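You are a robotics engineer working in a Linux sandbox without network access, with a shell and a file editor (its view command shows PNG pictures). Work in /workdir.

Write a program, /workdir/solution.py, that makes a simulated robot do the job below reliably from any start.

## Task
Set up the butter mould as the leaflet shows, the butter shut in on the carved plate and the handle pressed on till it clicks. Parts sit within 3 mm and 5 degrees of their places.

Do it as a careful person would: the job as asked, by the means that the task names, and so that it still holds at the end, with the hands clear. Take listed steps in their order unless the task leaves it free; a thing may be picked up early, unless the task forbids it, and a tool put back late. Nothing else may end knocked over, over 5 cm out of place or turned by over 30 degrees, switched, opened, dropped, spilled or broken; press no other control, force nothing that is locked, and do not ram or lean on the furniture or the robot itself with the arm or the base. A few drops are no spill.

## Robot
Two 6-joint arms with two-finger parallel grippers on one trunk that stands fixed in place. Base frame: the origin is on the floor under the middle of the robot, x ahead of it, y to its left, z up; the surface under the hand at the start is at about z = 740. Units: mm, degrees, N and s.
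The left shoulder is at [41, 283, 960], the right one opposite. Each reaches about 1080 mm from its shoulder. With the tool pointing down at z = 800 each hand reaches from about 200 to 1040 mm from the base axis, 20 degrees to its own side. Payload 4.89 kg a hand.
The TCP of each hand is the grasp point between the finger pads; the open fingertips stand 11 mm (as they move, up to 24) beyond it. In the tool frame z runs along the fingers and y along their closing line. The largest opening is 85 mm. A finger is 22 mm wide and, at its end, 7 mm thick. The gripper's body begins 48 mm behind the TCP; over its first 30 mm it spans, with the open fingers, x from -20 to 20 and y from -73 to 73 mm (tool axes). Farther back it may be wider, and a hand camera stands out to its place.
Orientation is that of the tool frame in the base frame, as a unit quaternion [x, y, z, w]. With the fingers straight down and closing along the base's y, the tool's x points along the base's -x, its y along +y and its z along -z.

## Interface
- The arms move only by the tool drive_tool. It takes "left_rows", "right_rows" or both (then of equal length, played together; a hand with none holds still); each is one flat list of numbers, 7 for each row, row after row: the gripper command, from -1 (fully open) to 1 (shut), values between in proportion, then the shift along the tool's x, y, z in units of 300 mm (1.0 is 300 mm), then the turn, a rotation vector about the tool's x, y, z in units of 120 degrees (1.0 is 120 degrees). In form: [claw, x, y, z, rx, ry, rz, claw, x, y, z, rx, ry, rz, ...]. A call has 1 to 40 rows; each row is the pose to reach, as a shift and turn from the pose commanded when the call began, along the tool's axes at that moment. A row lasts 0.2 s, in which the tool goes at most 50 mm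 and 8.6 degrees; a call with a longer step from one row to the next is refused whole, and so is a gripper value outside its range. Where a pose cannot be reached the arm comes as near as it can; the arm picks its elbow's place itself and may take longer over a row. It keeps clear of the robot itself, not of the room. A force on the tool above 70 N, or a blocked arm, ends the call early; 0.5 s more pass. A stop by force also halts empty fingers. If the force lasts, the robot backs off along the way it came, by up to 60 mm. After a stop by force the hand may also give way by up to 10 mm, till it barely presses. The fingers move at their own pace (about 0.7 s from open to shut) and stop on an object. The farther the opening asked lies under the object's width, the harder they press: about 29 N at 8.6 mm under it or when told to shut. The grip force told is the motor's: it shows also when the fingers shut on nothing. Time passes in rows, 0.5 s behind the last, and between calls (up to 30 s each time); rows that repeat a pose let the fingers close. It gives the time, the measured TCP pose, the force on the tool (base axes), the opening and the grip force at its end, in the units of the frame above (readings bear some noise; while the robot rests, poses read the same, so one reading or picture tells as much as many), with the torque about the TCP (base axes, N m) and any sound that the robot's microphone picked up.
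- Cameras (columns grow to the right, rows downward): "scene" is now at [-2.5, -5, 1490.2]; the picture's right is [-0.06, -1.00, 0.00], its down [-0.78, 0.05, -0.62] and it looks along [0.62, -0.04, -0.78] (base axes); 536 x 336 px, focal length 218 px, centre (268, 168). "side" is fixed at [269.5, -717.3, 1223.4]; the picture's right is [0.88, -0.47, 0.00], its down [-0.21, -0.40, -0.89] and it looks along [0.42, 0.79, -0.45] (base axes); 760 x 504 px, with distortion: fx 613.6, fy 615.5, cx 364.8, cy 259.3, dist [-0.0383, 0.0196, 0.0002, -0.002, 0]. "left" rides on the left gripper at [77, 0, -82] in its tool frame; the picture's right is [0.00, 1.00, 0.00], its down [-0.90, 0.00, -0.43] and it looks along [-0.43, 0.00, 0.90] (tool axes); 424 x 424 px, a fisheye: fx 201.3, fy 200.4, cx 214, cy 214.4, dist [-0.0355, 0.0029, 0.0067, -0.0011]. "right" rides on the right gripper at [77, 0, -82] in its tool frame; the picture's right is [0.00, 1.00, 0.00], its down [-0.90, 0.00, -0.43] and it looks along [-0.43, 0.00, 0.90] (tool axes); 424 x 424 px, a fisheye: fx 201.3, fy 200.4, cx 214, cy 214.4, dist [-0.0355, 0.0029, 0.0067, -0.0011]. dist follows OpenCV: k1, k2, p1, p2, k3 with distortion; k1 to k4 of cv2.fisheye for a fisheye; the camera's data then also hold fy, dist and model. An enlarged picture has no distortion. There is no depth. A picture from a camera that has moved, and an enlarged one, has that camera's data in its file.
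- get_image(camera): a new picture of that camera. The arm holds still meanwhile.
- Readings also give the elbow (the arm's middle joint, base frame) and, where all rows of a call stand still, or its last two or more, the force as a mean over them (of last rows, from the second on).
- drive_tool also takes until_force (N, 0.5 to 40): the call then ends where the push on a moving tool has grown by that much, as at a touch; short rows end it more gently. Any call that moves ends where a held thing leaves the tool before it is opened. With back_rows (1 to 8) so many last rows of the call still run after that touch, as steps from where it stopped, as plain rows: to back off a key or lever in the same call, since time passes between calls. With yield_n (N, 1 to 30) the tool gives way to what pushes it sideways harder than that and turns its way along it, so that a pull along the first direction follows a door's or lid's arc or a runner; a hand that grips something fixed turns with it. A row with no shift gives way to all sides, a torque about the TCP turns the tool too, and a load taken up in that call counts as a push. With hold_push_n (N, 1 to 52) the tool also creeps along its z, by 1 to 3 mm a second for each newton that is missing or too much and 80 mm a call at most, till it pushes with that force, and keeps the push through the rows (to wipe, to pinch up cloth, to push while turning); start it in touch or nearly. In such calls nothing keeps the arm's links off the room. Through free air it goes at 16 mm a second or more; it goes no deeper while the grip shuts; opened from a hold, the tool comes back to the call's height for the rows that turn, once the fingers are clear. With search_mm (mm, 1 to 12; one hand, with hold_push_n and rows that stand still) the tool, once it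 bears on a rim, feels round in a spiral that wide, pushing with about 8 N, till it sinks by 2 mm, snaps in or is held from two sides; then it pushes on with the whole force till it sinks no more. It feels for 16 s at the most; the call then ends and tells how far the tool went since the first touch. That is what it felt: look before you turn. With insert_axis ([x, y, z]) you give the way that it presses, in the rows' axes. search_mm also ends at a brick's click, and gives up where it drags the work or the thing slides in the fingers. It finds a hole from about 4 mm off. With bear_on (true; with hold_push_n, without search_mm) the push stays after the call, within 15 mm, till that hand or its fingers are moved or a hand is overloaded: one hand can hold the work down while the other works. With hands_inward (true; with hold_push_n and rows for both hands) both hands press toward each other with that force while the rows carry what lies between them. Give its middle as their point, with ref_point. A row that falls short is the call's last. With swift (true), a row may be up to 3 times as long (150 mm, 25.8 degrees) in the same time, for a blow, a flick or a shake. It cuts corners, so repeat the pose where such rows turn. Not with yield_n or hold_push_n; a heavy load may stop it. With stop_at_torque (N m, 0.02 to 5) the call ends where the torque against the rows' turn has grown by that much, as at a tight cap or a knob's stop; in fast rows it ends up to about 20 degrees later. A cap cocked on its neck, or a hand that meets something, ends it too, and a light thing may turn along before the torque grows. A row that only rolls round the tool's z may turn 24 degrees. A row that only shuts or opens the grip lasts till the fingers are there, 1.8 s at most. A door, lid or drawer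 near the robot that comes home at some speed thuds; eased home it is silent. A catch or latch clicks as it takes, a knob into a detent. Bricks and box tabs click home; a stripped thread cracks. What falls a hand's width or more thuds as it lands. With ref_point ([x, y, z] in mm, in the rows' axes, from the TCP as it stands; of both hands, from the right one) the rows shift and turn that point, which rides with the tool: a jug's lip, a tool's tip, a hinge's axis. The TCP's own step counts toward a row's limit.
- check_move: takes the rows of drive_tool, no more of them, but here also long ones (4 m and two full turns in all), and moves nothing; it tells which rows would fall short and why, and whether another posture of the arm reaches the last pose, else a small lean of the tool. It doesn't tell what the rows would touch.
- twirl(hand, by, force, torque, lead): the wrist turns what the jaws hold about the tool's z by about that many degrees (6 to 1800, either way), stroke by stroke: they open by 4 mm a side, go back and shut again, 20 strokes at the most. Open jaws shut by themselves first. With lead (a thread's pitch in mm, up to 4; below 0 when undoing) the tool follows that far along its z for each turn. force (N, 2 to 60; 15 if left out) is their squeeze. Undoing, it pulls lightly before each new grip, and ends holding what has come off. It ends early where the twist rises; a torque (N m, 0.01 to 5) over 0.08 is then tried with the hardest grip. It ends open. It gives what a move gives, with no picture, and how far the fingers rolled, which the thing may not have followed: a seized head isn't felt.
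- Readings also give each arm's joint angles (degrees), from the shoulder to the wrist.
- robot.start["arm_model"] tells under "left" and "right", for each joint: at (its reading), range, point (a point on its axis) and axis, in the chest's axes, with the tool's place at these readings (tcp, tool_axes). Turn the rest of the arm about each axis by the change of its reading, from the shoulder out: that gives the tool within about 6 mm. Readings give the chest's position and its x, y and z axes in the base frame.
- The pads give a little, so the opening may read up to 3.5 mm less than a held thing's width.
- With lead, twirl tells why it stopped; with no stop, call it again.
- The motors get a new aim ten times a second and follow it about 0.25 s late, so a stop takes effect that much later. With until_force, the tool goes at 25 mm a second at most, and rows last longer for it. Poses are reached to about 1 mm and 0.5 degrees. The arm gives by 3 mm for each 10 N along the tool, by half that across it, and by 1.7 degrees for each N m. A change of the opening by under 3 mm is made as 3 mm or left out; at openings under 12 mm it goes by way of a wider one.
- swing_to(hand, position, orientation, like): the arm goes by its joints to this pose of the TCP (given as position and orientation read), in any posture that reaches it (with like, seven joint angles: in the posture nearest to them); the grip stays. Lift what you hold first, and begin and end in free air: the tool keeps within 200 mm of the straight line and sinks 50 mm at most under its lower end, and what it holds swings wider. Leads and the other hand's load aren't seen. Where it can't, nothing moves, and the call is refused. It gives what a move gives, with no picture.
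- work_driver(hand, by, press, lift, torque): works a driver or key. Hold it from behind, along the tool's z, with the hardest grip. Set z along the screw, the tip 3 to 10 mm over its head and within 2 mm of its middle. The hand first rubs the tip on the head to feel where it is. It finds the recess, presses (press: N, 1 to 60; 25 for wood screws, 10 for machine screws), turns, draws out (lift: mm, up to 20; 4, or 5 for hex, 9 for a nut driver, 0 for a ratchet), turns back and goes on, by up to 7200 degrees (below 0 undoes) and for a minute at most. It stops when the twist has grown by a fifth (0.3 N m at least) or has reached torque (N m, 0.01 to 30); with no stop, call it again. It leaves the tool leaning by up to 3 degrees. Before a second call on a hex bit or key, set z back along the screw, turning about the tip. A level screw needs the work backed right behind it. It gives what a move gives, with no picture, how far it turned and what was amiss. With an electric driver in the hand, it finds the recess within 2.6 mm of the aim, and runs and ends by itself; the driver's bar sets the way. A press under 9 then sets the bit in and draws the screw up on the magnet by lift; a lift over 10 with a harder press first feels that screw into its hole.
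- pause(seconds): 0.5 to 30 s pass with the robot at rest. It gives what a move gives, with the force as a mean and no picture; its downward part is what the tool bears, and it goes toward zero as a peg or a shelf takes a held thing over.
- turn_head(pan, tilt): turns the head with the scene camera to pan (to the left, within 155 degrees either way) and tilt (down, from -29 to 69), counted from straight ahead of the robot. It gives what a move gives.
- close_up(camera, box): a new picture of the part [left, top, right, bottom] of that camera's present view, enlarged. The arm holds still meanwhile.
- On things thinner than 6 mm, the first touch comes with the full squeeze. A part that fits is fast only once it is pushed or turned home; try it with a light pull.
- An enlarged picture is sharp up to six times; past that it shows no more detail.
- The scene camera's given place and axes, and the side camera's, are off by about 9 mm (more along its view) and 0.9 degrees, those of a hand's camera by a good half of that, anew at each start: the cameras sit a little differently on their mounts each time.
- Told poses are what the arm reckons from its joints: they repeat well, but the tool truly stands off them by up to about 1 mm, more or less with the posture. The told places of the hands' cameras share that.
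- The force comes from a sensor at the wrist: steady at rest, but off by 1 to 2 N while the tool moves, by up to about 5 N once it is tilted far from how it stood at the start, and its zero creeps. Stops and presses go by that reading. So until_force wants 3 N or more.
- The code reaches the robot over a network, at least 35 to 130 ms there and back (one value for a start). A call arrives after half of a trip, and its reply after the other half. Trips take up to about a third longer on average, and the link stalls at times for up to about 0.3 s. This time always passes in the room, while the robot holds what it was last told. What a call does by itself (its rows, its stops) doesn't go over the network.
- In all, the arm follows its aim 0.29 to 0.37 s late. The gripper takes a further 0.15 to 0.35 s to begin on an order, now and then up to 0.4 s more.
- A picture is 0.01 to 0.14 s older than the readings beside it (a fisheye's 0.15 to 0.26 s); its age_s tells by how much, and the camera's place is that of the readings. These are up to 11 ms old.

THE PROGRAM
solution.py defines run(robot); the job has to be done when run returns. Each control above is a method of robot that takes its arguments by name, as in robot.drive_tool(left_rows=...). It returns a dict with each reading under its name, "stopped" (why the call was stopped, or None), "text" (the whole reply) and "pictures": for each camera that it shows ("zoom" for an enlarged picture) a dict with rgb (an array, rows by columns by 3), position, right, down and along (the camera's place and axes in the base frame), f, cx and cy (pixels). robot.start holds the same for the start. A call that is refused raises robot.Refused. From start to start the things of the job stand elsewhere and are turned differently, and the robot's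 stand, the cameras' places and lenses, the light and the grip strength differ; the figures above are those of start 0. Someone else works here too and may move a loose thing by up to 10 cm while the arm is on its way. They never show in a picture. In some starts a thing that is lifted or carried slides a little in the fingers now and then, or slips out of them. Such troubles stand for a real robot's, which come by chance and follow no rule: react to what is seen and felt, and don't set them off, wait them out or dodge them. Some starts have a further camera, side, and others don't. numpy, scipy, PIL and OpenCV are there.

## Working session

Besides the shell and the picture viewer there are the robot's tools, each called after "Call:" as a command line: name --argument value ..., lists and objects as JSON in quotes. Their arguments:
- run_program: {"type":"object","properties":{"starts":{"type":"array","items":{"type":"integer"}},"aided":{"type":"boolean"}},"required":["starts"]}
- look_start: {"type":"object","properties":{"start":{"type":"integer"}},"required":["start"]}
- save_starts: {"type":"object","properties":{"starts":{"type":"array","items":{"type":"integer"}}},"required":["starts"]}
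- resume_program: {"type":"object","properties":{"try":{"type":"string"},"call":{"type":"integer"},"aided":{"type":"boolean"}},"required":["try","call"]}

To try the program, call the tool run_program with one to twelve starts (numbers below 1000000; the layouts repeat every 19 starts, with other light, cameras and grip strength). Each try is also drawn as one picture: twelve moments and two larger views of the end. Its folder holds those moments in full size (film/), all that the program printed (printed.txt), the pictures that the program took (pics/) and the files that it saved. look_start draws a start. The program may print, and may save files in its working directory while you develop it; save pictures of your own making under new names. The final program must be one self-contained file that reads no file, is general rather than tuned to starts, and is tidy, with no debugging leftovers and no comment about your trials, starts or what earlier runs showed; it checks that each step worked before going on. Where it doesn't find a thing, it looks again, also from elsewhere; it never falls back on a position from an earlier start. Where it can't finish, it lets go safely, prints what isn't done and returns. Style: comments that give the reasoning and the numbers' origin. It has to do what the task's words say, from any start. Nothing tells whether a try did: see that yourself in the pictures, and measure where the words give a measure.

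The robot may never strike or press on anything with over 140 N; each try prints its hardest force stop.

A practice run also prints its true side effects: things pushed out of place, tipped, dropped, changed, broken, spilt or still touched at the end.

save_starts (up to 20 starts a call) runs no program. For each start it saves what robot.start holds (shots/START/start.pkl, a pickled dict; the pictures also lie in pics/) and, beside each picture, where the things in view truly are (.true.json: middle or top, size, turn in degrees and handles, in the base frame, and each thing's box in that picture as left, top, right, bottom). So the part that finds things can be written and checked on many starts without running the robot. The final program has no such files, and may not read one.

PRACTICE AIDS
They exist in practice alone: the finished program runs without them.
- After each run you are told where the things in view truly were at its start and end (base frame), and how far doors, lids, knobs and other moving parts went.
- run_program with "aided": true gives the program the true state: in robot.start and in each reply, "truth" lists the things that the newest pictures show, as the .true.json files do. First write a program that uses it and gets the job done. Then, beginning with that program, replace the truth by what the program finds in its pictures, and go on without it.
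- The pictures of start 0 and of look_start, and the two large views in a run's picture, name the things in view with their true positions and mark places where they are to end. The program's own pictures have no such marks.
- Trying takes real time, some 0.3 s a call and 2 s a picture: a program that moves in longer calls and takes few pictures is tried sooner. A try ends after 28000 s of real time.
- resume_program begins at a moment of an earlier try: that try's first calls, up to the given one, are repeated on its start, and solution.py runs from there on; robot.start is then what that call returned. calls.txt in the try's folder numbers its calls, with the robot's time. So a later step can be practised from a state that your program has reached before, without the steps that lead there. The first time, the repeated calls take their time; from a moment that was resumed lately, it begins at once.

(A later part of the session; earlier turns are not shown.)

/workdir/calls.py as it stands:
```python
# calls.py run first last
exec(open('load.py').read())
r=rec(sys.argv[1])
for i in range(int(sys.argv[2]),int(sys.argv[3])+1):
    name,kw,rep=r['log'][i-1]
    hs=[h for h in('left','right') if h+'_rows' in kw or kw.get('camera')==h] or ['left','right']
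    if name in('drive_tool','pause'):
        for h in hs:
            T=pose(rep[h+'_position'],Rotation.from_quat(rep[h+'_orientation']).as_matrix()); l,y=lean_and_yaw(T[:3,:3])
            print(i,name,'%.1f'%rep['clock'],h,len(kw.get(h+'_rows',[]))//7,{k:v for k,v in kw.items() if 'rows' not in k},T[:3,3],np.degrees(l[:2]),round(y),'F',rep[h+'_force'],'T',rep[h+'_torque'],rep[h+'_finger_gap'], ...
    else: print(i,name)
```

```bash
cd /workdir && grep -E "PUSH|sight_slab|follow" runs/042_start95/log.txt | cut -c1-120 | awk 'NR<6 || /PUSH|follow|TROUBLE/'; tail -22 runs/042_start95/log.txt | sed -e "s/'rgb': '[^']*'//" | cut -c1-190; python3 calls.py 042_start95 672 698 | cut -c1-200
```

```text
 40   106 PUSHED [-37.58   0.02  -0.  ] 2.3261047006646933
 54   131 sight_slab [4.0 0.5 -0.0 0.0 -0.0 -0.6] {'sup': 0.53} cpu 0
 57   134 sight_slab [3.8 0.3 -0.4 -0.0 -0.0 -0.6] {'sup': 0.6} cpu 0
 61   138 sight_slab [3.7 0.4 -0.5 -0.0 -0.0 -0.6] {'sup': 0.61} cpu 0
 64   141 sight_slab [0.7 0.4 -0.3 -0.0 -0.0 -0.7] {'sup': 0.51} cpu 0
467   685 sight_slab TROUBLE the slab is not where it was {'sup': 0.37}
480   711 follow_slab [548.8 -48.4 779.2 0.0 0.0 -0.8] cpu 1
567   866 PUSHED [-58.26   0.71  -0.  ] 7.473652777268953
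581   891 sight_slab TROUBLE the slab is not where it was {'sup': 0.33}
594   916 follow_slab [493.1 -48.4 778.2 -0.0 -0.0 -0.7] cpu 1
640   992 sight_slab [0.2 -0.2 0.0 0.0 -0.0 0.1] {'sup': 0.95} cpu 0
643   999 sight_load held [-0.4 0.4 34.8 180.0 -0.2 180.0] seat[0.1 -0.4 -0.1 0.2 -0.4 -0.1] {'col': 0.47, 'sup': 1.0, } F 5.8 sq 29.9 cpu 1
644   999 sight_slab [0.2 -0.5 0.0 0.0 -0.0 0.1] {'sup': 0.92} cpu 0
646  1004 insert  cpu 2
650  1010 sight_slab [0.1 -0.3 0.0 0.0 -0.0 0.0] {'sup': 0.87} cpu 0
650  1010 inspect short end True seat[-1.4 -0.4 -1.5 -0.1 -2.4 -0.0] {'sup': 0.87} cpu 1
654  1018 sight_slab [0.1 0.0 0.0 0.0 -0.0 0.0] {'sup': 0.92} cpu 0
654  1018 astray ['seat[0.5 -0.2 -0.7 -0.5 0.1 -0.2]', 'seat[-0.1 0.3 -0.2 0.4 0.1 -0.2]', 'seat[0.0 0.1 -2.3 -0.1 -0.0 -0.2]', 'seat[-1.3 0.3 -1.5 -0.1 2.5 179.8]', 'seat[-1.5 -0.3 -1.3 0.2
661  1033 inspect butter True [447.0 -266.7 757.5 0.3 -0.1 89.8] {'sup': 1.0, 'col': 0.97, } cpu 1
662  1033 plan right seat=True up=[0. 0. 1.] roll=0 w=45 open=69 lean=0 yaw=90 held=[-0.0 0.0 23.7 180.0 0.0 180.0] cpu 3
   [667] stopped in row 1 (right hand): the held thing left the tool
668  1047 pick_up TROUBLE the fingers did not close on the butter as they should {'sup': 1.0, 'col': 0.97, }
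670  1050 recover  cpu 0
677  1064 search butter[448.1 -266.9 757.6 0.5 -0.6 89.7] cpu 9
677  1064 inspect butter True [448.1 -266.9 757.6 0.5 -0.6 89.7] {'sup': 0.78, 'col': 0.97, } cpu 9
678  1064 plan right seat=True up=[0. 0. 1.] roll=0 w=45 open=69 lean=1 yaw=-90 held=[0.0 0.0 23.7 180.0 0.0 0.0] cpu 1
684  1087 pick_up TROUBLE the fingers did not close on the butter as they should {'sup': 0.9, 'col': 0.96, }
686  1090 recover  cpu 0
692  1100 search butter[449.0 -267.0 757.7 -2.2 -0.2 89.5] cpu 10
692  1100 inspect butter True [449.0 -267.0 757.7 -2.2 -0.2 89.5] {'sup': 0.77, 'col': 0.96, } cpu 10
693  1100 plan right seat=True up=[0. 0. 1.] roll=0 w=45 open=69 lean=12 yaw=89 held=[-0.0 0.0 25.7 180.0 12.0 180.0] cpu 5
698  1123 pick_up TROUBLE the fingers did not close on the butter as they should {'sup': 0.66, 'col': 0.99, }
672 drive_tool 1056.2 right 6 {} [ 443.4 -267.6  883.7] [-14.52  -3.66] -75 F [0.8, -0.6, -0.4] T [0.03, 0.07, -0.02] 85.0 0.1 
673 close_up
674 drive_tool 1060.0 right 15 {} [ 446.4 -269.5  884. ] [  0.21 -15.4 ] 0 F [0.6, -1.0, 0.1] T [0.15, 0.09, 0.01] 85.0 0.2 
675 close_up
676 drive_tool 1063.9 right 15 {} [ 449.5 -267.5  883.5] [14.22 -4.  ] 75 F [0.6, -0.6, 0.4] T [0.12, 0.1, -0.02] 85.0 0.1 
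677 close_up
678 check_move
679 drive_tool 1078.8 right 20 {} [ 448.8 -267.5  837.9] [2.54 0.07] -69 F [0.3, -0.6, 0.3] T [0.1, 0.04, -0.02] 69.0 0.0 
680 drive_tool 1080.7 right 6 {} [ 448.8 -267.2  831.4] [0.57 0.4 ] -90 F [0.7, -0.4, 0.5] T [0.07, 0.1, -0.01] 69.0 0.0 
681 close_up
682 drive_tool 1084.2 right 13 {'until_force': 8} [ 448.5 -267.1  781.3] [1.14 0.81] -90 F [0.7, -0.4, 0.6] T [0.07, 0.1, -0.01] 69.0 0.0 
683 drive_tool 1085.7 right 1 {} [ 448.5 -267.2  781.3] [1.14 0.81] -90 F [0.6, -0.9, 0.7] T [0.14, 0.08, 0.0] 47.2 0.0 
684 drive_tool 1086.8 right 1 {} [ 448.4 -267.1  781.3] [1.14 0.81] -90 F [0.1, -0.5, 1.1] T [0.06, 0.1, 0.0] 42.5 0.3 
685 drive_tool 1088.1 right 1 {} [ 448.4 -267.1  781.3] [1.14 0.81] -90 F [0.6, -0.2, 0.5] T [0.03, 0.08, 0.0] 56.6 0.1 
686 drive_tool 1089.7 right 4 {} [ 449.  -268.3  831.6] [1.06 0.89] -90 F [0.6, -0.3, -0.3] T [0.05, 0.07, -0.02] 56.6 0.0 
687 drive_tool 1091.8 right 7 {} [ 445.9 -267.9  884.3] [-14.53  -3.62] -75 F [0.8, -0.9, -0.1] T [0.07, 0.05, -0.01] 85.0 0.1 
688 close_up
689 drive_tool 1095.7 right 15 {} [ 448.5 -269.8  884.5] [  0.26 -15.06] 0 F [0.1, -1.2, 0.0] T [0.18, 0.01, 0.03] 85.0 0.0 
690 close_up
691 drive_tool 1099.5 right 15 {} [ 450.8 -268.3  884.1] [14.53 -3.62] 75 F [0.4, -0.6, 0.2] T [0.13, 0.08, -0.01] 85.0 0.1 
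692 close_up
693 check_move
694 drive_tool 1117.2 right 9 {} [ 446.5 -251.2  832.1] [-11.7   -2.21] 89 F [0.9, -1.0, 0.5] T [0.13, 0.1, 0.01] 69.0 0.2 
695 close_up
696 drive_tool 1120.7 right 13 {'until_force': 8} [ 448.1 -261.8  782.3] [-12.11  -1.6 ] 89 F [0.6, -1.0, 1.1] T [0.14, 0.05, 0.0] 69.0 0.0 
697 drive_tool 1122.0 right 1 {} [ 448.2 -261.8  782.3] [-12.11  -1.6 ] 89 F [1.1, -1.1, 0.5] T [0.13, 0.12, -0.02] 47.2 0.1 
698 drive_tool 1123.1 right 1 {} [ 448.1 -261.8  782.4] [-12.11  -1.6 ] 89 F [0.9, -0.9, 1.1] T [0.14, 0.15, -0.02] 42.5 0.4 
```

```bash
cd /workdir && ls && wc -l src/*.py && cat build.py && cat src/a_geometry.py src/b_things.py
```

```text
__pycache__
build.py
cal_left_cam.pkl
cal_left_tool.pkl
cal_right_cam.pkl
cal_right_tool.pkl
calls.py
chk.py
dev.py
devrun.py
draw.py
e1.py
ed.py
exp1.py
exp10.py
exp11.py
exp2.py
exp3.py
exp4.py
exp5.py
exp6.py
exp7.py
exp8.py
exp9.py
harness.py
load.py
pics
runs
shots
solution.py
src
src_v1
src_v2
src_v3
src_v4
src_v5
src_v6
src_v7
src_v8
start0
t1.py
t10.py
t11.py
t12.py
t13.py
t14.py
t15.py
t16.py
t17.py
t18.py
t19.py
t2.py
t20.py
t21.py
t22.py
t23.py
t24.py
t25.py
t26.py
t27.py
t28.py
t29.py
t3.py
t30.py
t31.py
t32.py
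t33.py
t34.py
t35.py
t36.py
t37.py
t38.py
t39.py
t4.py
t40.py
t41.py
t42.py
t43.py
t44.py
t45.py
t46.py
t47.py
t48.py
t49.py
t5.py
t50.py
t51.py
t6.py
t7.py
t8.py
t9.py
v
vis0.py
  237 src/a_geometry.py
  132 src/b_things.py
  423 src/c_vision.py
  197 src/d_hand.py
  266 src/e_plan.py
  283 src/f_job.py
  294 src/g_work.py
 1832 total
import sys,glob
extra=sys.argv[1:]
s=''.join(open(f).read() for f in sorted(glob.glob('/workdir/src/*.py')))
if extra: s+="\nimport sys; sys.path.insert(0,'/workdir')\n"+''.join(open(f).read() for f in extra)
open('/workdir/solution.py','w').write(s)
import copy
import itertools
from contextlib import suppress
from dataclasses import dataclass
from functools import cache, cached_property

import cv2
import numpy as np
from scipy.spatial import ConvexHull, cKDTree
from scipy.spatial.transform import Rotation

# ---------------------------------------------------------------- poses (4 x 4, mm)

X, Y, Z = np.eye(3)
DOWN = np.diag([-1.0, 1.0, -1.0])        # fingers down, closing along y, camera toward the robot
inv = np.linalg.inv


def turn(axis, degrees):
    return Rotation.from_rotvec(np.radians(degrees) * np.asarray(axis, float)).as_matrix()


def pose(p=(0, 0, 0), R=np.eye(3)):
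    T = np.eye(4)
    T[:3, :3], T[:3, 3] = R, p
    return T


def twist(x):
    """The pose for a shift (mm) and a rotation vector (radians)."""
    return pose(x[:3], Rotation.from_rotvec(x[3:]).as_matrix())


def untwist(T):
    return np.r_[T[:3, 3], Rotation.from_matrix(T[:3, :3]).as_rotvec()]


def moved(T, shift):
    return pose(shift) @ T


def backed(tool, distance):
    return tool @ pose((0, 0, -distance))


def apply(T, points):
    return np.asarray(points, float) @ T[:3, :3].T + T[:3, 3]


def into(T, points):
    """Base-frame points in the frame of this pose."""
    return (points - T[:3, 3]) @ T[:3, :3]


def unit(v):
    return v / (np.linalg.norm(v, axis=-1, keepdims=True) + 1e-12)


def dot(a, b):
    return np.einsum("...i,...i", a, b)


def angle(a, b):
    return np.degrees(np.arccos(np.clip(unit(a) @ unit(b), -1, 1)))


def apart(A, B):
    """Distance (mm) and angle (degrees) between two poses."""
    x = untwist(inv(A) @ B)
    return np.linalg.norm(x[:3]), np.degrees(np.linalg.norm(x[3:]))


def swing(a, b):
    """The least rotation that takes direction a to direction b."""
    axis = np.cross(a, b)
    if np.linalg.norm(axis) < 1e-9:
        axis = np.cross(a, X if abs(a[0]) < 0.9 else Y)
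    return turn(unit(axis), angle(a, b))


def tool_down(yaw=0.0, pitch=0.0):
    """Tool axes; a negative pitch leans the hand away from its camera, which then rides on top."""
    return turn(Z, yaw) @ DOWN @ turn(Y, -pitch)


def lean_and_yaw(R):
    """Splits tool axes into a lean from the vertical (rotation vector) and a yaw (degrees)."""
    lean = swing(-Z, R[:, 2])
    flat = lean.T @ R @ DOWN
    return Rotation.from_matrix(lean).as_rotvec(), np.degrees(np.arctan2(flat[1, 0], flat[0, 0]))


def yaw_of(tool):
    return lean_and_yaw(tool[:3, :3])[1]


def line(start, goal, step=45.0, degrees=8.0):
    """Tool poses along a straight line. The yaw never wraps, which keeps the wrist off its stops."""
    (lean0, yaw0), (lean1, yaw1) = lean_and_yaw(start[:3, :3]), lean_and_yaw(goal[:3, :3])
    shift = goal[:3, 3] - start[:3, 3]
    turning = np.degrees(np.linalg.norm(lean1 - lean0)) + abs(yaw1 - yaw0)
    count = int(np.ceil(max(np.linalg.norm(shift) / step, turning / degrees, 1)))
    return [pose(start[:3, 3] + t * shift, Rotation.from_rotvec(lean0 + t * (lean1 - lean0)).as_matrix()
                 @ tool_down(yaw0 + t * (yaw1 - yaw0))) for t in np.arange(1, count + 1) / count]


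def grid(*axes):
    return np.stack(np.meshgrid(*axes, indexing="ij"), -1).reshape(-1, len(axes))


# ---------------------------------------------------------------- shapes

def block(low, high):
    """A convex solid as outward normals and offsets."""
    return np.vstack([np.eye(3), -np.eye(3)]), np.r_[high, np.negative(low)].astype(float)


def wire(low, high, spacing=7.0):
    """Points along the twelve edges of a block."""
    runs = [np.linspace(a, b, int((b - a) / spacing) + 2) for a, b in zip(low, high)]
    return np.vstack([grid(*(run if i == axis else run[[0, -1]] for i, run in enumerate(runs)))
                      for axis in range(3)])


class Shape:
    """A thing's edges, as samples to look for in pictures, and the convex solids that it fills."""

    def __init__(self, spacing=4.0):
        self.samples = np.zeros((0, 14))     # point, direction, both faces' normals, rounding, smooth
        self.solids, self.lengths, self.spacing = [], [], spacing

    @property
    def points(self):
        return self.samples[:, :3]

    @cached_property
    def core(self):
        """A lattice of points well inside the thing."""
        low, high = self.points.min(0), self.points.max(0)
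        lattice = grid(*(np.linspace(a + 3, b - 3, int((b - a) / 6) + 2) for a, b in zip(low, high)))
        return lattice[depth_in([(self, np.eye(4))], lattice) > 2]

    @cached_property
    def hull(self):
        return self.points[ConvexHull(self.points).vertices]

    def around(self, T, margin):
        """The corners of a box about the thing, larger by this margin."""
        return apply(T, grid(*zip(self.points.min(0) - margin, self.points.max(0) + margin)))

    def edge(self, a, b, n1, n2, rounding=0.0, smooth=False):
        a, b = np.array(a, float), np.array(b, float)
        # A wall seen edge-on is placed by its short cross edges alone, so these get more samples.
        length = np.linalg.norm(b - a)
        count = max(5 if length > 9 else 1, round(length / (2.5 if smooth else self.spacing)))
        rows = [np.r_[a + (b - a) * (i + 1) / (count + 1), unit(b - a), n1, n2, rounding, smooth]
                for i in range(count)]
        self.samples = np.vstack([self.samples, rows])
        self.lengths += [length / count] * count

    def prism(self, outline, width, rounding):
        """Edges of an anticlockwise outline in x and z, drawn out to this width along y."""
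        corners = np.array([(x, 0, z) for x, z in outline], float)
        normals = unit(np.cross(Y, np.roll(corners, -1, 0) - corners))
        half = Y * width / 2
        for i, a in enumerate(corners):
            b = corners[(i + 1) % len(corners)]
            for side in (-1, 1):
                self.edge(a + side * half, b + side * half, normals[i], side * Y, rounding)
            square = np.cross(normals[i - 1], normals[i])[1] < -0.9       # hollows and chamfers are sharp
            self.edge(a - half, a + half, normals[i - 1], normals[i], rounding * square)
        return self

    def box(self, length, width, foot, top, rounding):
        x = length / 2
        self.solids.append(block((-x, -width / 2, foot), (x, width / 2, top)))
        return self.prism([(-x, foot), (x, foot), (x, top), (-x, top)], width, rounding)

    def lathe(self, profile, sides=40):
        """A turned body about z from its (radius, z) profile, listed from the foot up."""
        profile = np.array(profile, float)
        steps = np.diff(profile, axis=0)
        slopes = np.vstack([(0, -1), unit(np.c_[steps[:, 1], -steps[:, 0]]), (0, 1)])
        spokes = [turn(Z, a)[:, 0] for a in np.arange(2 * sides) * 180 / sides]

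        def at(pair, k):
            return pair[0] * spokes[k % (2 * sides)] + pair[1] * Z

        for i, ring in enumerate(profile):
            for k in range(0, 2 * sides, 2):
                if slopes[i][0] * slopes[i + 1][1] > slopes[i][1] * slopes[i + 1][0]:
                    self.edge(at(ring, k - 1), at(ring, k + 1), at(slopes[i], k), at(slopes[i + 1], k))
                if i:
                    self.edge(at(profile[i - 1], k), at(ring, k), at(slopes[i], k - 1),
                              at(slopes[i], k + 1), smooth=True)
            if i and steps[i - 1][1] > 0:
                normals = np.array([at(slopes[i], k) for k in range(0, 2 * sides, 4)] + [Z, -Z])
                self.solids.append((normals, np.r_[np.full(sides // 2, slopes[i] @ ring),
                                                   ring[1], -profile[i - 1][1]]))
        return self


def wall(length, height, slot_at, slots_up):
    """A 10 mm board with two chamfered slots, 11 mm wide and 28 mm deep, in its top or bottom edge."""
    x, z = length / 2, height / 2
    a, b, floor, c = slot_at + 5.5, slot_at - 5.5, z - 28, 1.5
    half = np.array([(x, -z), (x, z), (a + c, z), (a, z - c), (a, floor), (b, floor), (b, z - c), (b - c, z)])
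    outline = np.vstack([half, half[::-1] * (-1, 1)])
    sign = 1 if slots_up else -1
    shape = Shape().prism(sign * outline, 10, 0.8)
    for x0, x1, z0, z1 in ((-x, x, -z, floor), (-x, -a, floor, z), (-b, b, floor, z), (a, x, floor, z)):
        z0, z1 = sorted((sign * z0, sign * z1))
        shape.solids.append(block((x0, -5, z0), (x1, 5, z1)))
    return shape


def depth_in(things, points):
    """How deep each point lies in any of these (shape, pose) things; outside it is negative."""
    depth = np.full(len(points), -1e3)
    for shape, T in things:
        local = into(T, points).T
        for normals, offsets in shape.solids:
            depth = np.maximum(depth, (offsets[:, None] - normals @ local).min(0))
    return depth


def hidden(things, points, eye, grow):
    """Which points these (shape, pose) things, grown by so many mm, hide from the eye."""
    result = np.zeros(len(points), bool)
    for shape, T in things:
        start = into(T, points).T
        ray = into(T, eye)[:, None] - start
        for normals, offsets in shape.solids:
            rate = normals @ ray + 1e-9
            cross = (offsets[:, None] + grow - normals @ start) / rate
            result |= np.where(rate < 0, cross, 0).max(0) < np.where(rate > 0, cross, 1).min(0)
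    return result


# ---------------------------------------------------------------- the things, by their measured sizes

def tip_reach(gap):
    """How far the fingertips stand beyond the TCP; measured by touching a flat top."""
    return np.interp(gap, (0, 25, 38, 46, 60, 85), (24, 23.8, 22.5, 21.6, 18.8, 10.8))


@cache
def gripper(gap, camera=True):
    """The hand in its own frame, a little oversize: fingertips, linkages, body, wrist and camera."""
    tip, half = tip_reach(gap), gap / 2
    span = 64 + 9 * gap / 85
    blocks = [((-20, -12, -78), (20, 12, -56))]
    blocks += [((-x, -y, -200), (x, y, -78)) for x, y in ((52, 22), (42, 42), (22, 52))]
    for side in (-1, 1):
        for x, inner, outer, z0, z1 in ((11, half, half + 8, tip - 14, tip),
                                        (11, half, half + 14, tip - 38, tip - 14),
                                        (19, max(half - 6, min(half, 10)), min(half + 38, span), -48, tip - 36),
                                        (20, 12, span, -78, -48)):
            y0, y1 = sorted((side * inner, side * outer))
            blocks.append(((-x, y0, z0), (x, y1, z1)))
    if camera:
        blocks.append(((40, -25, -135), (102, 25, -74)))
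    shape = Shape()
    shape.solids = [block(*corners) for corners in blocks]
    shape.samples = np.vstack([wire(*corners) for corners in blocks])
    return shape


def butter(width):
    return Shape().box(89, width, -17, 17, 2.8)


def cuts(*corners):
    """These blocks and their mirror images across x = 0."""
    shape = Shape()
    shape.solids = [(normals * (side, 1, 1), offsets)
                    for normals, offsets in itertools.starmap(block, corners) for side in (-1, 1)]
    return shape


# The slab's frame is the middle of its top, with the grooves along y and x away from the robot.
SLAB = Shape().box(125, 180, -26, 0, 0)
BOARD_Z, TABLE_Z = -26, -38
PLATE = Shape().box(90, 46, -1, 9, 0.8).box(60, 24, -9, -1, 0.8)
SIDE = wall(150, 68, 51, True)
END = wall(104, 56, 29, False)
BUTTER = butter(45)
PRESSER = Shape().box(90, 46, -19, 3, 1.5).lathe([(6, 3), (6, 17.5), (4.5, 19)], 20)
HANDLE = Shape().lathe([(13, -21), (13, -3), (19, 4), (19, 15), (12, 21)])


@dataclass(frozen=True)
class Grip:
    """A pair of faces to hold a part by. The closing axis is its y, turned about x and then about z."""
    width: int
    about_x: int = 0
    about_z: int = 0
    middle: int = 0      # the place of the faces' middle along that axis


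class Kind:
    """A kind of part. Its frame: x along its length, y across it, z up as it sits in the mould.

    colour: ranges of log(red / green), log(blue / green) and log(green), against the slab's white.
    rests: for each way that it can lie on a flat top, the direction in its frame that then points up.
    entry: how far above its seat it first meets the mould; fall: how far above it may be let go."""

    def __init__(self, name, shape, colour, rests, grips=(), entry=0, fall=0):
        self.name, self.shape, self.colour, self.rests = name, shape, colour, rests
        self.grips, self.entry, self.fall = grips, entry, fall
        self.soft, self.round = shape is BUTTER, shape is HANDLE
        # The rotations that leave it as it was; a round part's in steps.
        spins = [turn(Z, a) for a in range(0, 360, 15 if self.round else 180)]
        self.likenesses = spins + [R @ turn(X, 180) for R in spins if self.soft]

    def degrees(self, A, B):
        """The angle between two poses of it, as far as it shows."""
        if self.round:
            return angle(A[:3, 2], B[:3, 2])
        cosine = max(np.trace(A[:3, :3].T @ B[:3, :3] @ R) - 1 for R in self.likenesses) / 2
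        return np.degrees(np.arccos(np.clip(cosine, -1, 1)))

    def alike(self, A, B, distance, degrees):
        return np.linalg.norm((A - B)[:3, 3]) < distance and self.degrees(A, B) < degrees


WHITE = ((-0.12, 0.12), (-0.15, 0.15), (-0.5, 0.5))
BEECH = ((0.15, 0.33), (-0.58, -0.28), (-1.3, -0.1))
CHERRY = ((0.3, 0.55), (-0.7, -0.28), (-1.8, -0.4))
YELLOW = ((0.0, 0.12), (-0.75, -0.35), (-0.7, 0.3))

MARBLE_SLAB = Kind("slab", SLAB, WHITE, [Z])
CARVED_PLATE = Kind("carved plate", PLATE, CHERRY, [Z, -Z, X, Y],
                    [Grip(46), Grip(10, 90, middle=4), Grip(18, 90)], entry=8)
LONG_SIDE = Kind("long side", SIDE, BEECH, [Z, -Z, X, Y], [Grip(10), Grip(68, 90)], entry=12)
SHORT_END = Kind("short end", END, CHERRY, [Z, -Z, X, Y], [Grip(10), Grip(56, 90)], entry=56)
# The fingers don't fit between the walls, so butter and presser slide the last bit down between them.
# Where the butter lies tilted, with an edge in the air, it can also be taken across its diagonal.
BUTTER_PAT = Kind("butter", BUTTER, YELLOW, [Z, X, Y],
                  [Grip(45), Grip(34, 90), Grip(53, 37), Grip(53, -37)], entry=46, fall=29)
# Overturned, the presser leans on its peg and a long or a short edge. The peg can be gripped from any side,
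# which helps where the hand has no room across the presser.
MOULD_PRESSER = Kind("presser", PRESSER, BEECH, [Z, X, Y, turn(X, 136)[2], turn(Y, 157)[2]],
                     [Grip(46), Grip(22, 90, middle=-8), *(Grip(12, about_z=a) for a in (0, 45, 90, 135))],
                     entry=12, fall=4)
# On its side the handle lies on the rims of its foot and its head, 14 degrees off the level.
PRESSER_HANDLE = Kind("handle", HANDLE, CHERRY, [Z, -Z, turn(Y, 76)[2]], [Grip(38), Grip(26)], entry=16)

# The leaflet's steps in its order, with each part's seat in the slab's frame.
ALONG = turn(Z, 90)
STEPS = [(CARVED_PLATE, pose((0, 0, 1), ALONG)),
         (LONG_SIDE, pose((29, 0, 22), ALONG)), (LONG_SIDE, pose((-29, 0, 22), ALONG)),
         (SHORT_END, pose((0, -51, 28))), (SHORT_END, pose((0, 51, 28))),
         (BUTTER_PAT, pose((0, 0, 27), ALONG)),
         (MOULD_PRESSER, pose((0, 0, 63), ALONG)),
         (PRESSER_HANDLE, pose((0, 0, 87)))]

# What stands about the mould and is only to be kept clear of. Each has its frame on the table top.
TABLE = Shape(500).box(3000, 3000, -50, 0, 0)
BOARD = Shape(8).box(300, 600, 0, 12, 0)
COUNTER = Shape(8).box(608, 608, 0, 164, 0)
LEAFLET = Shape(8).prism([(0, 0), (182, 0), (182, 260)], 420, 0)
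LEAFLET.solids = [(np.array([unit(np.array([-260, 0, 182])), X, Y, -Y, -Z]), np.array([0, 182, 210, 210, 0]))]
# In the board's frame: its two racks, and in their slots the walls in the order of the steps.
RACKS = {Shape().box(108, 172, 12, 24, 0): pose((-60, 200, 0)), Shape().box(108, 126, 12, 24, 0): pose((65, 200, 0))}
# The grooves and the pocket in the slab, and the slots in the racks.
HOLLOWS = {SLAB: cuts(((22, -77, -12), (36, 77, 9)), ((0, -32, -8), (14, 32, 9))),
           **{rack: cuts(((23, -half, 12), (37, half, 33))) for rack, half in zip(RACKS, (78, 55))}}
SLOTS = [pose((x, 200, 12 + z), ALONG) for x, z in ((-30, 34), (-90, 34), (35, 28), (95, 28))]
```

```bash
cd /workdir && cat src/c_vision.py
```

```text
# ---------------------------------------------------------------- pictures and model fitting

def camera_axes(picture):
    axes = np.array([picture["right"], picture["down"], picture["along"]]).T
    return Rotation.from_matrix(axes).as_matrix()


def project(lens, camera, points):
    """Pixels of base-frame points, for a plain or a fisheye lens; far outside for those behind it."""
    x, y, z = (points @ axis - camera[:3, 3] @ axis for axis in camera[:3, :3].T)
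    if lens.get("model") == "fisheye":
        radius = np.hypot(x, y) + 1e-9
        theta = np.arctan2(radius, z)
        scale = theta * np.polyval(np.r_[lens["dist"][::-1], 1], theta ** 2) / radius
    else:
        scale = 1 / np.maximum(z, 1e-3)
    return np.stack([x * scale * lens["f"] + lens["cx"], y * scale * lens.get("fy", lens["f"]) + lens["cy"]], -1)


def sample(image, pixels, how=cv2.INTER_LINEAR):
    return cv2.remap(image, pixels.astype(np.float32), None, how, borderMode=cv2.BORDER_REPLICATE)


def blur(image, sigma):
    return cv2.GaussianBlur(image, (0, 0), sigma)


def contrast_image(rgb):
    """Brightness and two colour ratios; shadows leave the ratios alone, so real edges count more."""
    r, g, b = cv2.split(blur(rgb.astype(np.float32), 0.8))
    light = (r + g + b) / 3
    gain = 150 / (light + 30)
    return cv2.merge([light, blur((r - g) * gain, 0.6) * 1.5, blur(((r + g) / 2 - b) * gain, 0.6)])


def edge_field(image, sigma, floor):
    """Edge direction as (cos, sin) of its doubled angle; the length saturates above this contrast."""
    smooth = blur(image, sigma)
    gx, gy = (cv2.Sobel(smooth, -1, dx, 1 - dx, scale=sigma / 8) for dx in (1, 0))
    xx, yy, xy = dot(gx, gx), dot(gy, gy), dot(gx, gy)
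    return cv2.merge([xx - yy, 2 * xy]) / (xx + yy + floor ** 2)[..., None]


class View:
    """An undistorted picture, the place of its camera, the hand that was in it, and its white."""

    def __init__(self, picture, camera, hand=(), white=None):
        self.lens, self.camera, self.hand = picture, camera, list(hand)
        self.rgb = picture["rgb"]
        self.white = np.percentile(self.rgb, 98) if white is None else white
        self.image = contrast_image(self.rgb)
        self.fields, self.tints = {}, {}

    @property
    def eye(self):
        return self.camera[:3, 3]

    def pixels(self, points):
        return project(self.lens, self.camera, points)

    def inside(self, pixels, margin=3):
        (height, width), u, v = self.rgb.shape[:2], pixels[..., 0], pixels[..., 1]
        return (u > margin) & (v > margin) & (u < width - 1 - margin) & (v < height - 1 - margin)

    def scale(self, point):
        """Pixels to the mm at this point."""
        return self.lens["f"] / max(20.0, (point - self.eye) @ self.camera[:3, 2])

    def field(self, sigma):
        sigma = float(np.clip(round(sigma), 1, 6))
        if sigma not in self.fields:
            self.fields[sigma] = edge_field(self.image, sigma, 2.5)
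        return self.fields[sigma]

    def tint(self, colour):
        """How well each pixel matches the colour, from 0 to 1."""
        if colour not in self.tints:
            r, g, b = cv2.split(np.log(blur(self.rgb.astype(np.float32), 1.0) / self.white + 0.01))
            miss = sum(((value - np.clip(value, *span)) / slack) ** 2
                       for value, span, slack in zip((r - g, b - g, g), colour, (0.05, 0.09, 0.25)))
            self.tints[colour] = np.exp(-miss).astype(np.float32)
        return self.tints[colour]

    def only(self, colour):
        """The same view with no edges but those about this colour."""
        view = copy.copy(self)
        view.image, view.fields = cv2.merge([100 * self.tint(colour)] * 3), {}
        return view

    @cached_property
    def rays(self):
        """For each pixel, how far it looks to the right and down."""
        rows, columns = np.indices(self.rgb.shape[:2], np.float32)
        return np.float32([columns - self.lens["cx"], rows - self.lens["cy"]]) / np.float32(self.lens["f"])

    @cached_property
    def unhindered(self):
        """1 for the pixels that look past the hand."""
        rays = cv2.resize(np.dstack([*self.rays, np.ones_like(self.rays[0])]), (50, 50))
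        free = ~hidden(self.hand, apply(self.camera, 300 * rays.reshape(-1, 3)), self.eye, 1.0)
        return cv2.resize(free.reshape(50, 50).astype(np.float32), self.rgb.shape[1::-1])

    def shows(self, points, others=()):
        """Which of the points are in the picture and not hidden."""
        return (self.inside(self.pixels(points)) & ~hidden(others, points, self.eye, -0.5)
                & ~hidden(self.hand, points, self.eye, 1.0))

    def edges(self, shape, T, others=()):
        """The shape's edge samples that show: points, their normals in the picture, which are outline."""
        s = shape.samples
        points = apply(T, s[:, :3])
        along, n1, n2 = (s[:, i:i + 3] @ T[:3, :3].T for i in (3, 6, 9))
        ray = unit(self.eye - points)
        f1, f2 = dot(n1, ray), dot(n2, ray)
        outline = (f1 > 0) != (f2 > 0)
        # A crease beside a face seen at a glancing angle merges with the outline next to it.
        keep = outline | ((np.minimum(f1, f2) > 0.2) & (s[:, 13] == 0))
        # A rounded edge shows where the ray grazes it, or as a crease half way round it.
        graze = unit(np.cross(along, ray))
        out = np.where(outline[:, None], graze * np.sign(dot(graze, n1 + n2))[:, None], unit(n1 + n2))
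        points += s[:, 12:13] * (out - n1 - n2)
        keep &= self.inside(self.pixels(points))
        points, along, out, outline = points[keep], along[keep], out[keep], outline[keep]
        keep = self.shows(points, others) & ~hidden([(shape, T)], points + 1.3 * out, self.eye, 0)
        points = points[keep]
        tangent = unit(self.pixels(points + along[keep]) - self.pixels(points))
        return points, tangent[:, ::-1] * (-1, 1), outline[keep]

    def find_edges(self, pixels, normals, reach):
        """Offset (pixels) and contrast of the best edge within reach across each expected one."""
        step = max(0.5, reach / 24)
        offsets = np.arange(-np.ceil(reach / step) - 2, np.ceil(reach / step) + 2.5) * step
        line = pixels[:, None] + offsets[:, None] * normals[:, None]
        tangent = normals[:, None, ::-1] * (-1, 1)
        profile = sum(sample(self.image, line + k * tangent) for k in (-3, -1.5, 0, 1.5, 3)) / 5
        slope = np.linalg.norm(profile[:, 2:] - profile[:, :-2], axis=2) / (2 * step)
        before, here, after = slope[:, :-2], slope[:, 1:-1], slope[:, 2:]
        offsets = offsets[2:-2]
        merit = np.sqrt(here) * np.exp(-(offsets / reach) ** 2) * ((here >= before) & (here > after))
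        best = np.arange(len(pixels)), merit.argmax(1)
        a, b, c = before[best], here[best], after[best]
        vertex = np.clip(0.5 * (a - c) / np.minimum(a - 2 * b + c, -1e-6), -1, 1)
        return offsets[best[1]] + vertex * step, b * (merit[best] > 0)

    def misfit(self, shape, T, others, reach):
        """For each edge sample: point, gradient, offset (mm) to the edge seen, weight, outline or not.

        The gradient tells how the offset shrinks as the point moves."""
        points, normals, outline = self.edges(shape, T, others)
        if not len(points):
            return points, points, *np.zeros((2, 0)), outline
        pixels, scale = self.pixels(points), self.scale(T[:3, 3])
        offset, contrast = self.find_edges(pixels, normals, max(2.0, reach * scale))
        gradient = np.stack([dot(self.pixels(points + 0.1 * axis) - pixels, normals)
                             for axis in np.eye(3)], 1) / (0.1 * scale)
        # Grain and wood figure give slopes of 1 to 2 levels a pixel, a true edge 3 and far more.
        weight = np.clip((contrast - 1) / 2, 0, 1)
        return points, gradient, offset / scale, weight, outline


def robust(offset, weight, outline, reach):
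    """Least-squares weights: creases are less exact than outlines, and far offsets are other edges."""
    return weight * np.where(outline, 1, 0.3) / (1 + (offset / (0.3 * reach)) ** 2) ** 2


def edge_scores(views, shape, T, others, moves, sigma):
    """For each small move (shift and rotation vector in base axes), how well the edges match the blurred pictures'."""
    total, count = np.zeros(len(moves)), 0.0
    for view in views:
        points, normals, outline = view.edges(shape, T, others)
        if len(points):
            thin = slice(None, None, 1 + len(points) // 120)
            points, (nx, ny), weight = points[thin], normals[thin].T, np.where(outline[thin], 1, 0.4)
            pixels = view.pixels(points + moves[:, None, :3] + np.cross(moves[:, None, 3:], points - T[:3, 3]))
            found = sample(view.field(sigma * view.scale(T[:3, 3])), pixels)
            total += (dot(found, np.c_[nx * nx - ny * ny, 2 * nx * ny]) * view.inside(pixels)) @ weight
            count += weight.sum()
    return total / (count + 5)


def slide(views, shape, T, others, directions, reach, step=2.0):
    """Tries all shifts along two directions; gives the best edge score and its pose."""
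    span = np.arange(-reach, reach + 0.1, step)
    shifts = grid(span, span) @ np.array(directions)
    scores = edge_scores(views, shape, T, others, np.c_[shifts, 0 * shifts], 0.4 * step)
    scores -= 0.05 * np.linalg.norm(shifts, axis=1) / reach
    return scores.max(), moved(T, shifts[scores.argmax()])


def home_in(views, shape, T, others):
    """Betters a rough pose: tries moves at random, each round about the best of the round before."""
    chance, spread = np.random.default_rng(0), np.diag(np.r_[4, 4, 5, np.radians([8, 8, 8])] ** 2)
    for sigma in (2.0, 1.5, 1.2, 1.0, 0.8):
        moves = chance.multivariate_normal(np.zeros(6), spread, 600)
        best = moves[np.argsort(edge_scores(views, shape, T, others, moves, sigma))[-20:]]
        move, spread = best.mean(0), np.cov(best.T) + 0.1 * spread
        T = pose(T[:3, 3] + move[:3], twist(move)[:3, :3] @ T[:3, :3])
    return T


def evidence(views, shape, T, others=(), within=0.7):
    """The share of the outline that lies on picture edges, and a count of all edges for and against."""
    found, outlined, count = 0.0, 0, 0.0
    for view in views:
        _, _, offset, weight, outline = view.misfit(shape, T, others, 2 * within)
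        miss = np.abs(offset) / max(within, 1 / view.scale(T[:3, 3]))
        found, outlined = found + weight[outline & (miss < 1)].sum(), outlined + outline.sum()
        count += (1.7 * weight * np.exp(-miss ** 2) - 0.7) @ np.where(outline, 1, 0.5)
    return found / max(outlined, 15), count


def support(views, shape, T, others=(), within=0.7):
    return evidence(views, shape, T, others, within)[0]


def colour_match(views, kind, T, others=()):
    """How well the colour where the part should show is its own, from 0 to 1."""
    points, values = apply(T, kind.shape.core), []
    for view in views:
        shown = points[view.shows(points, others)]
        if len(shown):
            values += list(sample(view.tint(kind.colour), view.pixels(shown)[None])[0])
    return sum(values) / max(len(values), 5)


def certainty(views, kind, T, others):
    """Up to 1.3; under 0.85 the part is not there. Gloss and shade can spoil the colour, so it counts less."""
    return support(views, kind.shape, T, others) + 0.3 * colour_match(views, kind, T, others)


def fit(views, shape, T, others=(), freedom=(20, 20, 20, 20, 20, 20), reach=5.0, axes=None):
    """Draws the shape onto the pictures' edges (Gauss-Newton) and gives its pose.

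    freedom: the expected errors of T along and about its own or the given axes, in mm and degrees."""
    basis = np.kron(np.eye(2), np.eye(3) if axes is None else T[:3, :3].T @ axes)
    stiffness = basis / np.r_[freedom[:3], np.radians(freedom[3:])] ** 2 @ basis.T
    start = T
    for reach in np.geomspace(reach, 1.0, 9):
        H, b = stiffness.copy(), -stiffness @ untwist(inv(start) @ T)
        for view in views:
            points, gradient, offset, weight, outline = view.misfit(shape, T, others, reach)
            gradient = gradient @ T[:3, :3]
            J = np.c_[gradient, np.cross(into(T, points), gradient)]
            weighted = J.T * robust(offset, weight, outline, reach) / (0.6 * reach) ** 2
            H, b = H + weighted @ J, b + weighted @ offset
        T = T @ twist(np.linalg.solve(H, b))
    return T


def fit_mount(views, slab):
    """Finds how a hand camera sits on its mount, and the level slab's pose, from views of the slab."""
    told, masks = [view.camera for view in views], [view.only(WHITE) for view in views]
    # Expected errors: 5 mm (10 along the view) and 0.6 degrees for the mount; the slab is level.
    stiffness = np.diag(1 / np.r_[5, 5, 10, [0.01] * 3, 30, 30, 30, 1e-5, 1e-5, 0.2] ** 2)
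    x = np.zeros(12)
    for reach in np.r_[np.geomspace(45, 1, 18), 1]:
        H, b = stiffness.copy(), -stiffness @ x
        T = slab @ twist(x[6:])
        # From afar the edges of the racks would pass for the slab's, so at first only white counts.
        for view, camera in zip(masks if reach > 5 else views, told):
            view.camera = camera @ twist(x[:6])
            points, gradient, offset, weight, outline = view.misfit(SLAB, T, (), reach)
            J = []
            for frame, sign in ((view.camera, -1), (T, 1)):
                local = sign * gradient @ frame[:3, :3]
                J += [local, np.cross(into(frame, points), local)]
            J = np.hstack(J)
            weighted = J.T * robust(offset, weight, outline, reach) / (0.6 * reach) ** 2
            H, b = H + weighted @ J, b + weighted @ offset
        x += np.linalg.solve(H, b)
    return twist(x[:6]), slab @ twist(x[6:])


# ---------------------------------------------------------------- searching pictures for a part

STOREY = 38 / 3     # mm; the tops of table, board, racks and slab are about this far above each other
CELLS = 2
CELL = STOREY / CELLS


def buried(things, points):
    """How deep each point lies in any of these things, and not in a groove or slot of theirs."""
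    hollows = [(HOLLOWS[shape], T) for shape, T in things if shape in HOLLOWS]
    return np.minimum(depth_in(things, points), -depth_in(hollows, points))


class Lattice:
    """What several views tell of each point of a block of space: edges by their direction, and colour."""

    def __init__(self, views, others, corner, size):
        self.views, self.size, self.known, self.count = [], size, {}, 0
        # z runs slowest, so that a shift of the whole lattice is a slice of its flat array.
        layer = corner + CELL * grid([0], np.arange(size[1]), np.arange(size[0]))[:, ::-1]
        self.taken = np.ravel([buried(others, layer + z * CELL * Z) > CELL for z in range(size[2])])
        for view in views:
            free, scale = view.unhindered, view.scale(layer.mean(0) + 30 * Z)
            pixels = np.array([view.pixels(layer + z * CELL * Z) for z in range(size[2])], np.float32)
            seen = (sample(free, pixels) > 0.5) & view.inside(pixels)
            # The edges of what is known already would pass for those of the part that is sought.
            fresh = np.ones_like(free)
            for shape, T in others:
                for pixel in view.pixels(view.edges(shape, T, [thing for thing in others if thing[0] is not shape])[0]):
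                    cv2.circle(fresh, np.round(pixel).astype(int), round(2.5 * scale), 0, -1)
            self.count += seen.astype(np.float32)
            self.views.append((view, np.where(seen[..., None], pixels + 0.5, -1).astype(np.int16),
                               view.field(scale) * fresh[..., None], 2 * round(0.6 * CELL * scale) + 1))

    def agreed(self, images, chance):
        """Up to 100 where all views that see a point show a thing there; below 0 where few do."""
        total = sum(cv2.remap(image, pixels, None, cv2.INTER_NEAREST)
                    for image, (_, pixels, _, _) in zip(images, self.views))
        share = total / np.maximum(self.count, 1)
        return (50 * (share ** 2 - chance) * np.minimum(self.count, 2)).astype(np.int16).ravel()

    def colour(self, colour):
        """A part can't be inside another thing, however much the leaflet's drawings look like it."""
        return np.where(self.taken, np.int16(-300), self.agreed([view.tint(colour) for view, *_ in self.views], 0.5))

    def edges(self, directions):
        """For each direction, the edges that run about that way."""
        keys = np.round(2.4 * directions / np.abs(directions).max(1, keepdims=True)).astype(int)
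        keys = [max(tuple(a), tuple(b)) for a, b in zip(keys.tolist(), (-keys).tolist())]
        for key in set(keys) - set(self.known):
            images = []
            for view, _, field, spread in self.views:
                x, y, z = np.float32(key @ view.camera[:3, :3])
                u, v = x - view.rays[0] * z, y - view.rays[1] * z
                match = (field[..., 0] * (v * v - u * u) - field[..., 1] * 2 * u * v) / (u * u + v * v + 1e-6)
                images.append(cv2.dilate(np.maximum(match, 0), np.ones((spread, spread))))
            self.known[key] = self.agreed(images, 0.2)
        return [self.known[key] for key in keys]

    def index(self, points):
        """Where in the flat arrays these offsets from the corner lie."""
        return (np.round(points / CELL).astype(int) @ (1, self.size[0], self.size[0] * self.size[1])).tolist()


@cache
def attitudes(kind, tilt):
    """The ways that a part can be turned up to this tilt, in steps that move its ends by two cells."""
    step = min(15, np.degrees(2 * CELL / np.linalg.norm(kind.shape.points, axis=1).max()))
    angles = [(yaw, -rise, roll) for rise in np.linspace(0, 90, round(90 / step) + 1)
              for roll in ([0] if kind.round else range(0, 360, 15))
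              for yaw in np.arange(0, 360 if rise else 180, step / max(np.cos(np.radians(rise)), 0.01))]
    turns = Rotation.from_euler("ZYX", angles, degrees=True).as_matrix()
    if kind.round:
        return np.vstack([turns @ turn(Y, 90), turns @ turn(Y, -90)])
    return turns[turns[:, 2, 2] > np.cos(np.radians(tilt)) - 1e-6]


def candidates(views, kind, others, foot, radius, levels=1, tilt=180):
    """Rough poses of a part, the likeliest first. Its lowest point is within the radius of the foot,
    on that level or one of the next higher ones."""
    shape, turns = kind.shape, attitudes(kind, tilt)
    half, span = int(np.linalg.norm(shape.points, axis=1).max() / CELL) + 1, 2 * int(radius / CELL) + 1
    width, height = span + 2 * half, int(np.ptp(turns[:, 2] @ shape.hull.T, axis=1).max() / CELL) + 2
    corner = foot - CELL * (width // 2) * (X + Y)
    lattice = Lattice(views, others, corner, (width, width, CELLS * levels + height))
    colour, eye = lattice.colour(kind.colour), unit(np.mean([view.eye for view in views], 0) - foot)
    # Each sample stands for about 7 mm of edge, and the colour counts as much as 140 mm of it.
    samples = shape.samples[np.diff(np.cumsum(shape.lengths) // 7, prepend=0) > 0]
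    points, along, n1, n2 = (samples[:, i:i + 3] for i in (0, 3, 6, 9))
    directions, which = np.unique(np.round(along, 3), axis=0, return_inverse=True)
    core, found = shape.core[np.linspace(0, len(shape.core) - 1, 20).astype(int)], []
    for R in turns:
        f1, f2 = n1 @ (eye @ R), n2 @ (eye @ R)
        shown = (np.maximum(f1, f2) > 0.1) & (np.abs(along @ (eye @ R)) < 0.95)
        shown &= (samples[:, 13] == 0) | (np.minimum(f1, f2) < 0.1)
        middle = np.array([half * CELL, half * CELL, -(shape.hull @ R[2]).min()])
        edges = lattice.edges(directions @ R.T)
        score = np.zeros((levels, span * width), np.int16)
        for channel, at in zip([edges[i] for i in which[shown]] + [colour] * len(core),
                               lattice.index(np.vstack([points[shown], core]) @ R.T + middle)):
            score += channel[at:at + CELLS * levels * width ** 2].reshape(levels, -1)[:, :span * width]
        score = score.reshape(levels, span, width)[..., :span]
        level, y, x = np.unravel_index(score.argmax(), score.shape)
        found.append((score[level, y, x], pose(corner + middle + CELL * np.array([x, y, CELLS * level]), R)))
    taken = []
    for _, T in sorted(found, key=lambda pair: -pair[0]):
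        if not any(kind.alike(T, U, 12, 20) for U in taken):
            taken.append(T)
            yield T


def sticks_in(shape, T, others, slack=4.5):
    """Whether the part would run through something."""
    return (np.mean(buried(others, apply(T, shape.core)) > slack / 2) > 0.08
            or buried(others, apply(T, shape.points)).max() > slack)


def would_rest(shape, T, others, slack=4.5):
    """Whether the part's centre of mass is over what it touches. On the steep leaflet there are only drawings."""
    points, centre = apply(T, shape.points), apply(T, shape.core.mean(0))
    ground = [thing for thing in others if thing[0] is not LEAFLET]
    touching = points[depth_in(ground, points) > -slack, :2].astype(np.float32)
    return len(touching) > 0 and cv2.pointPolygonTest(cv2.convexHull(touching), centre[:2], True) > -slack


def best_views(views, point, count=3):
    """The views that show this point largest."""
    showing = [view for view in views if view.inside(view.pixels(point), 25) and view.shows(point[None])[0]]
    return sorted(showing, key=lambda view: -view.scale(point))[:count]


def locate(views, kind, guesses, others):
    """Fits the part at the first guesses; gives the poses that the pictures bear out, the best first."""
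    shape, found, enough = kind.shape, [], 40
    for tried, T in enumerate(T for T in itertools.islice(guesses, 300) if not sticks_in(shape, T, others, 10)):
        near = best_views(views, T[:3, 3])
        T = fit(near, shape, home_in(near, shape, T, others), others, reach=3)
        (share, count), colour = evidence(near, shape, T, others), colour_match(near, kind, T, others)
        # It may lean on something that has itself been moved, so a want of support only calls for more proof.
        rests = would_rest(shape, T, others)
        if share + 0.3 * colour > (0.75 if rests else 1.05) and colour > 0.3 and not sticks_in(shape, T, others):
            found.append((count * share * colour * (1 if rests else 0.6), T))
            # A part fitted the wrong way up can have 80 % of its outline on edges, but hardly 90.
            enough = min(enough, 4 if share > 0.9 and count > 120 else 24)
        if tried >= enough:
            break
    ranked = [T for _, T in sorted(found, key=lambda pair: -pair[0])]
    return [T for i, T in enumerate(ranked) if all(np.linalg.norm((T - U)[:3, 3]) > 20 for U in ranked[:i])]
```

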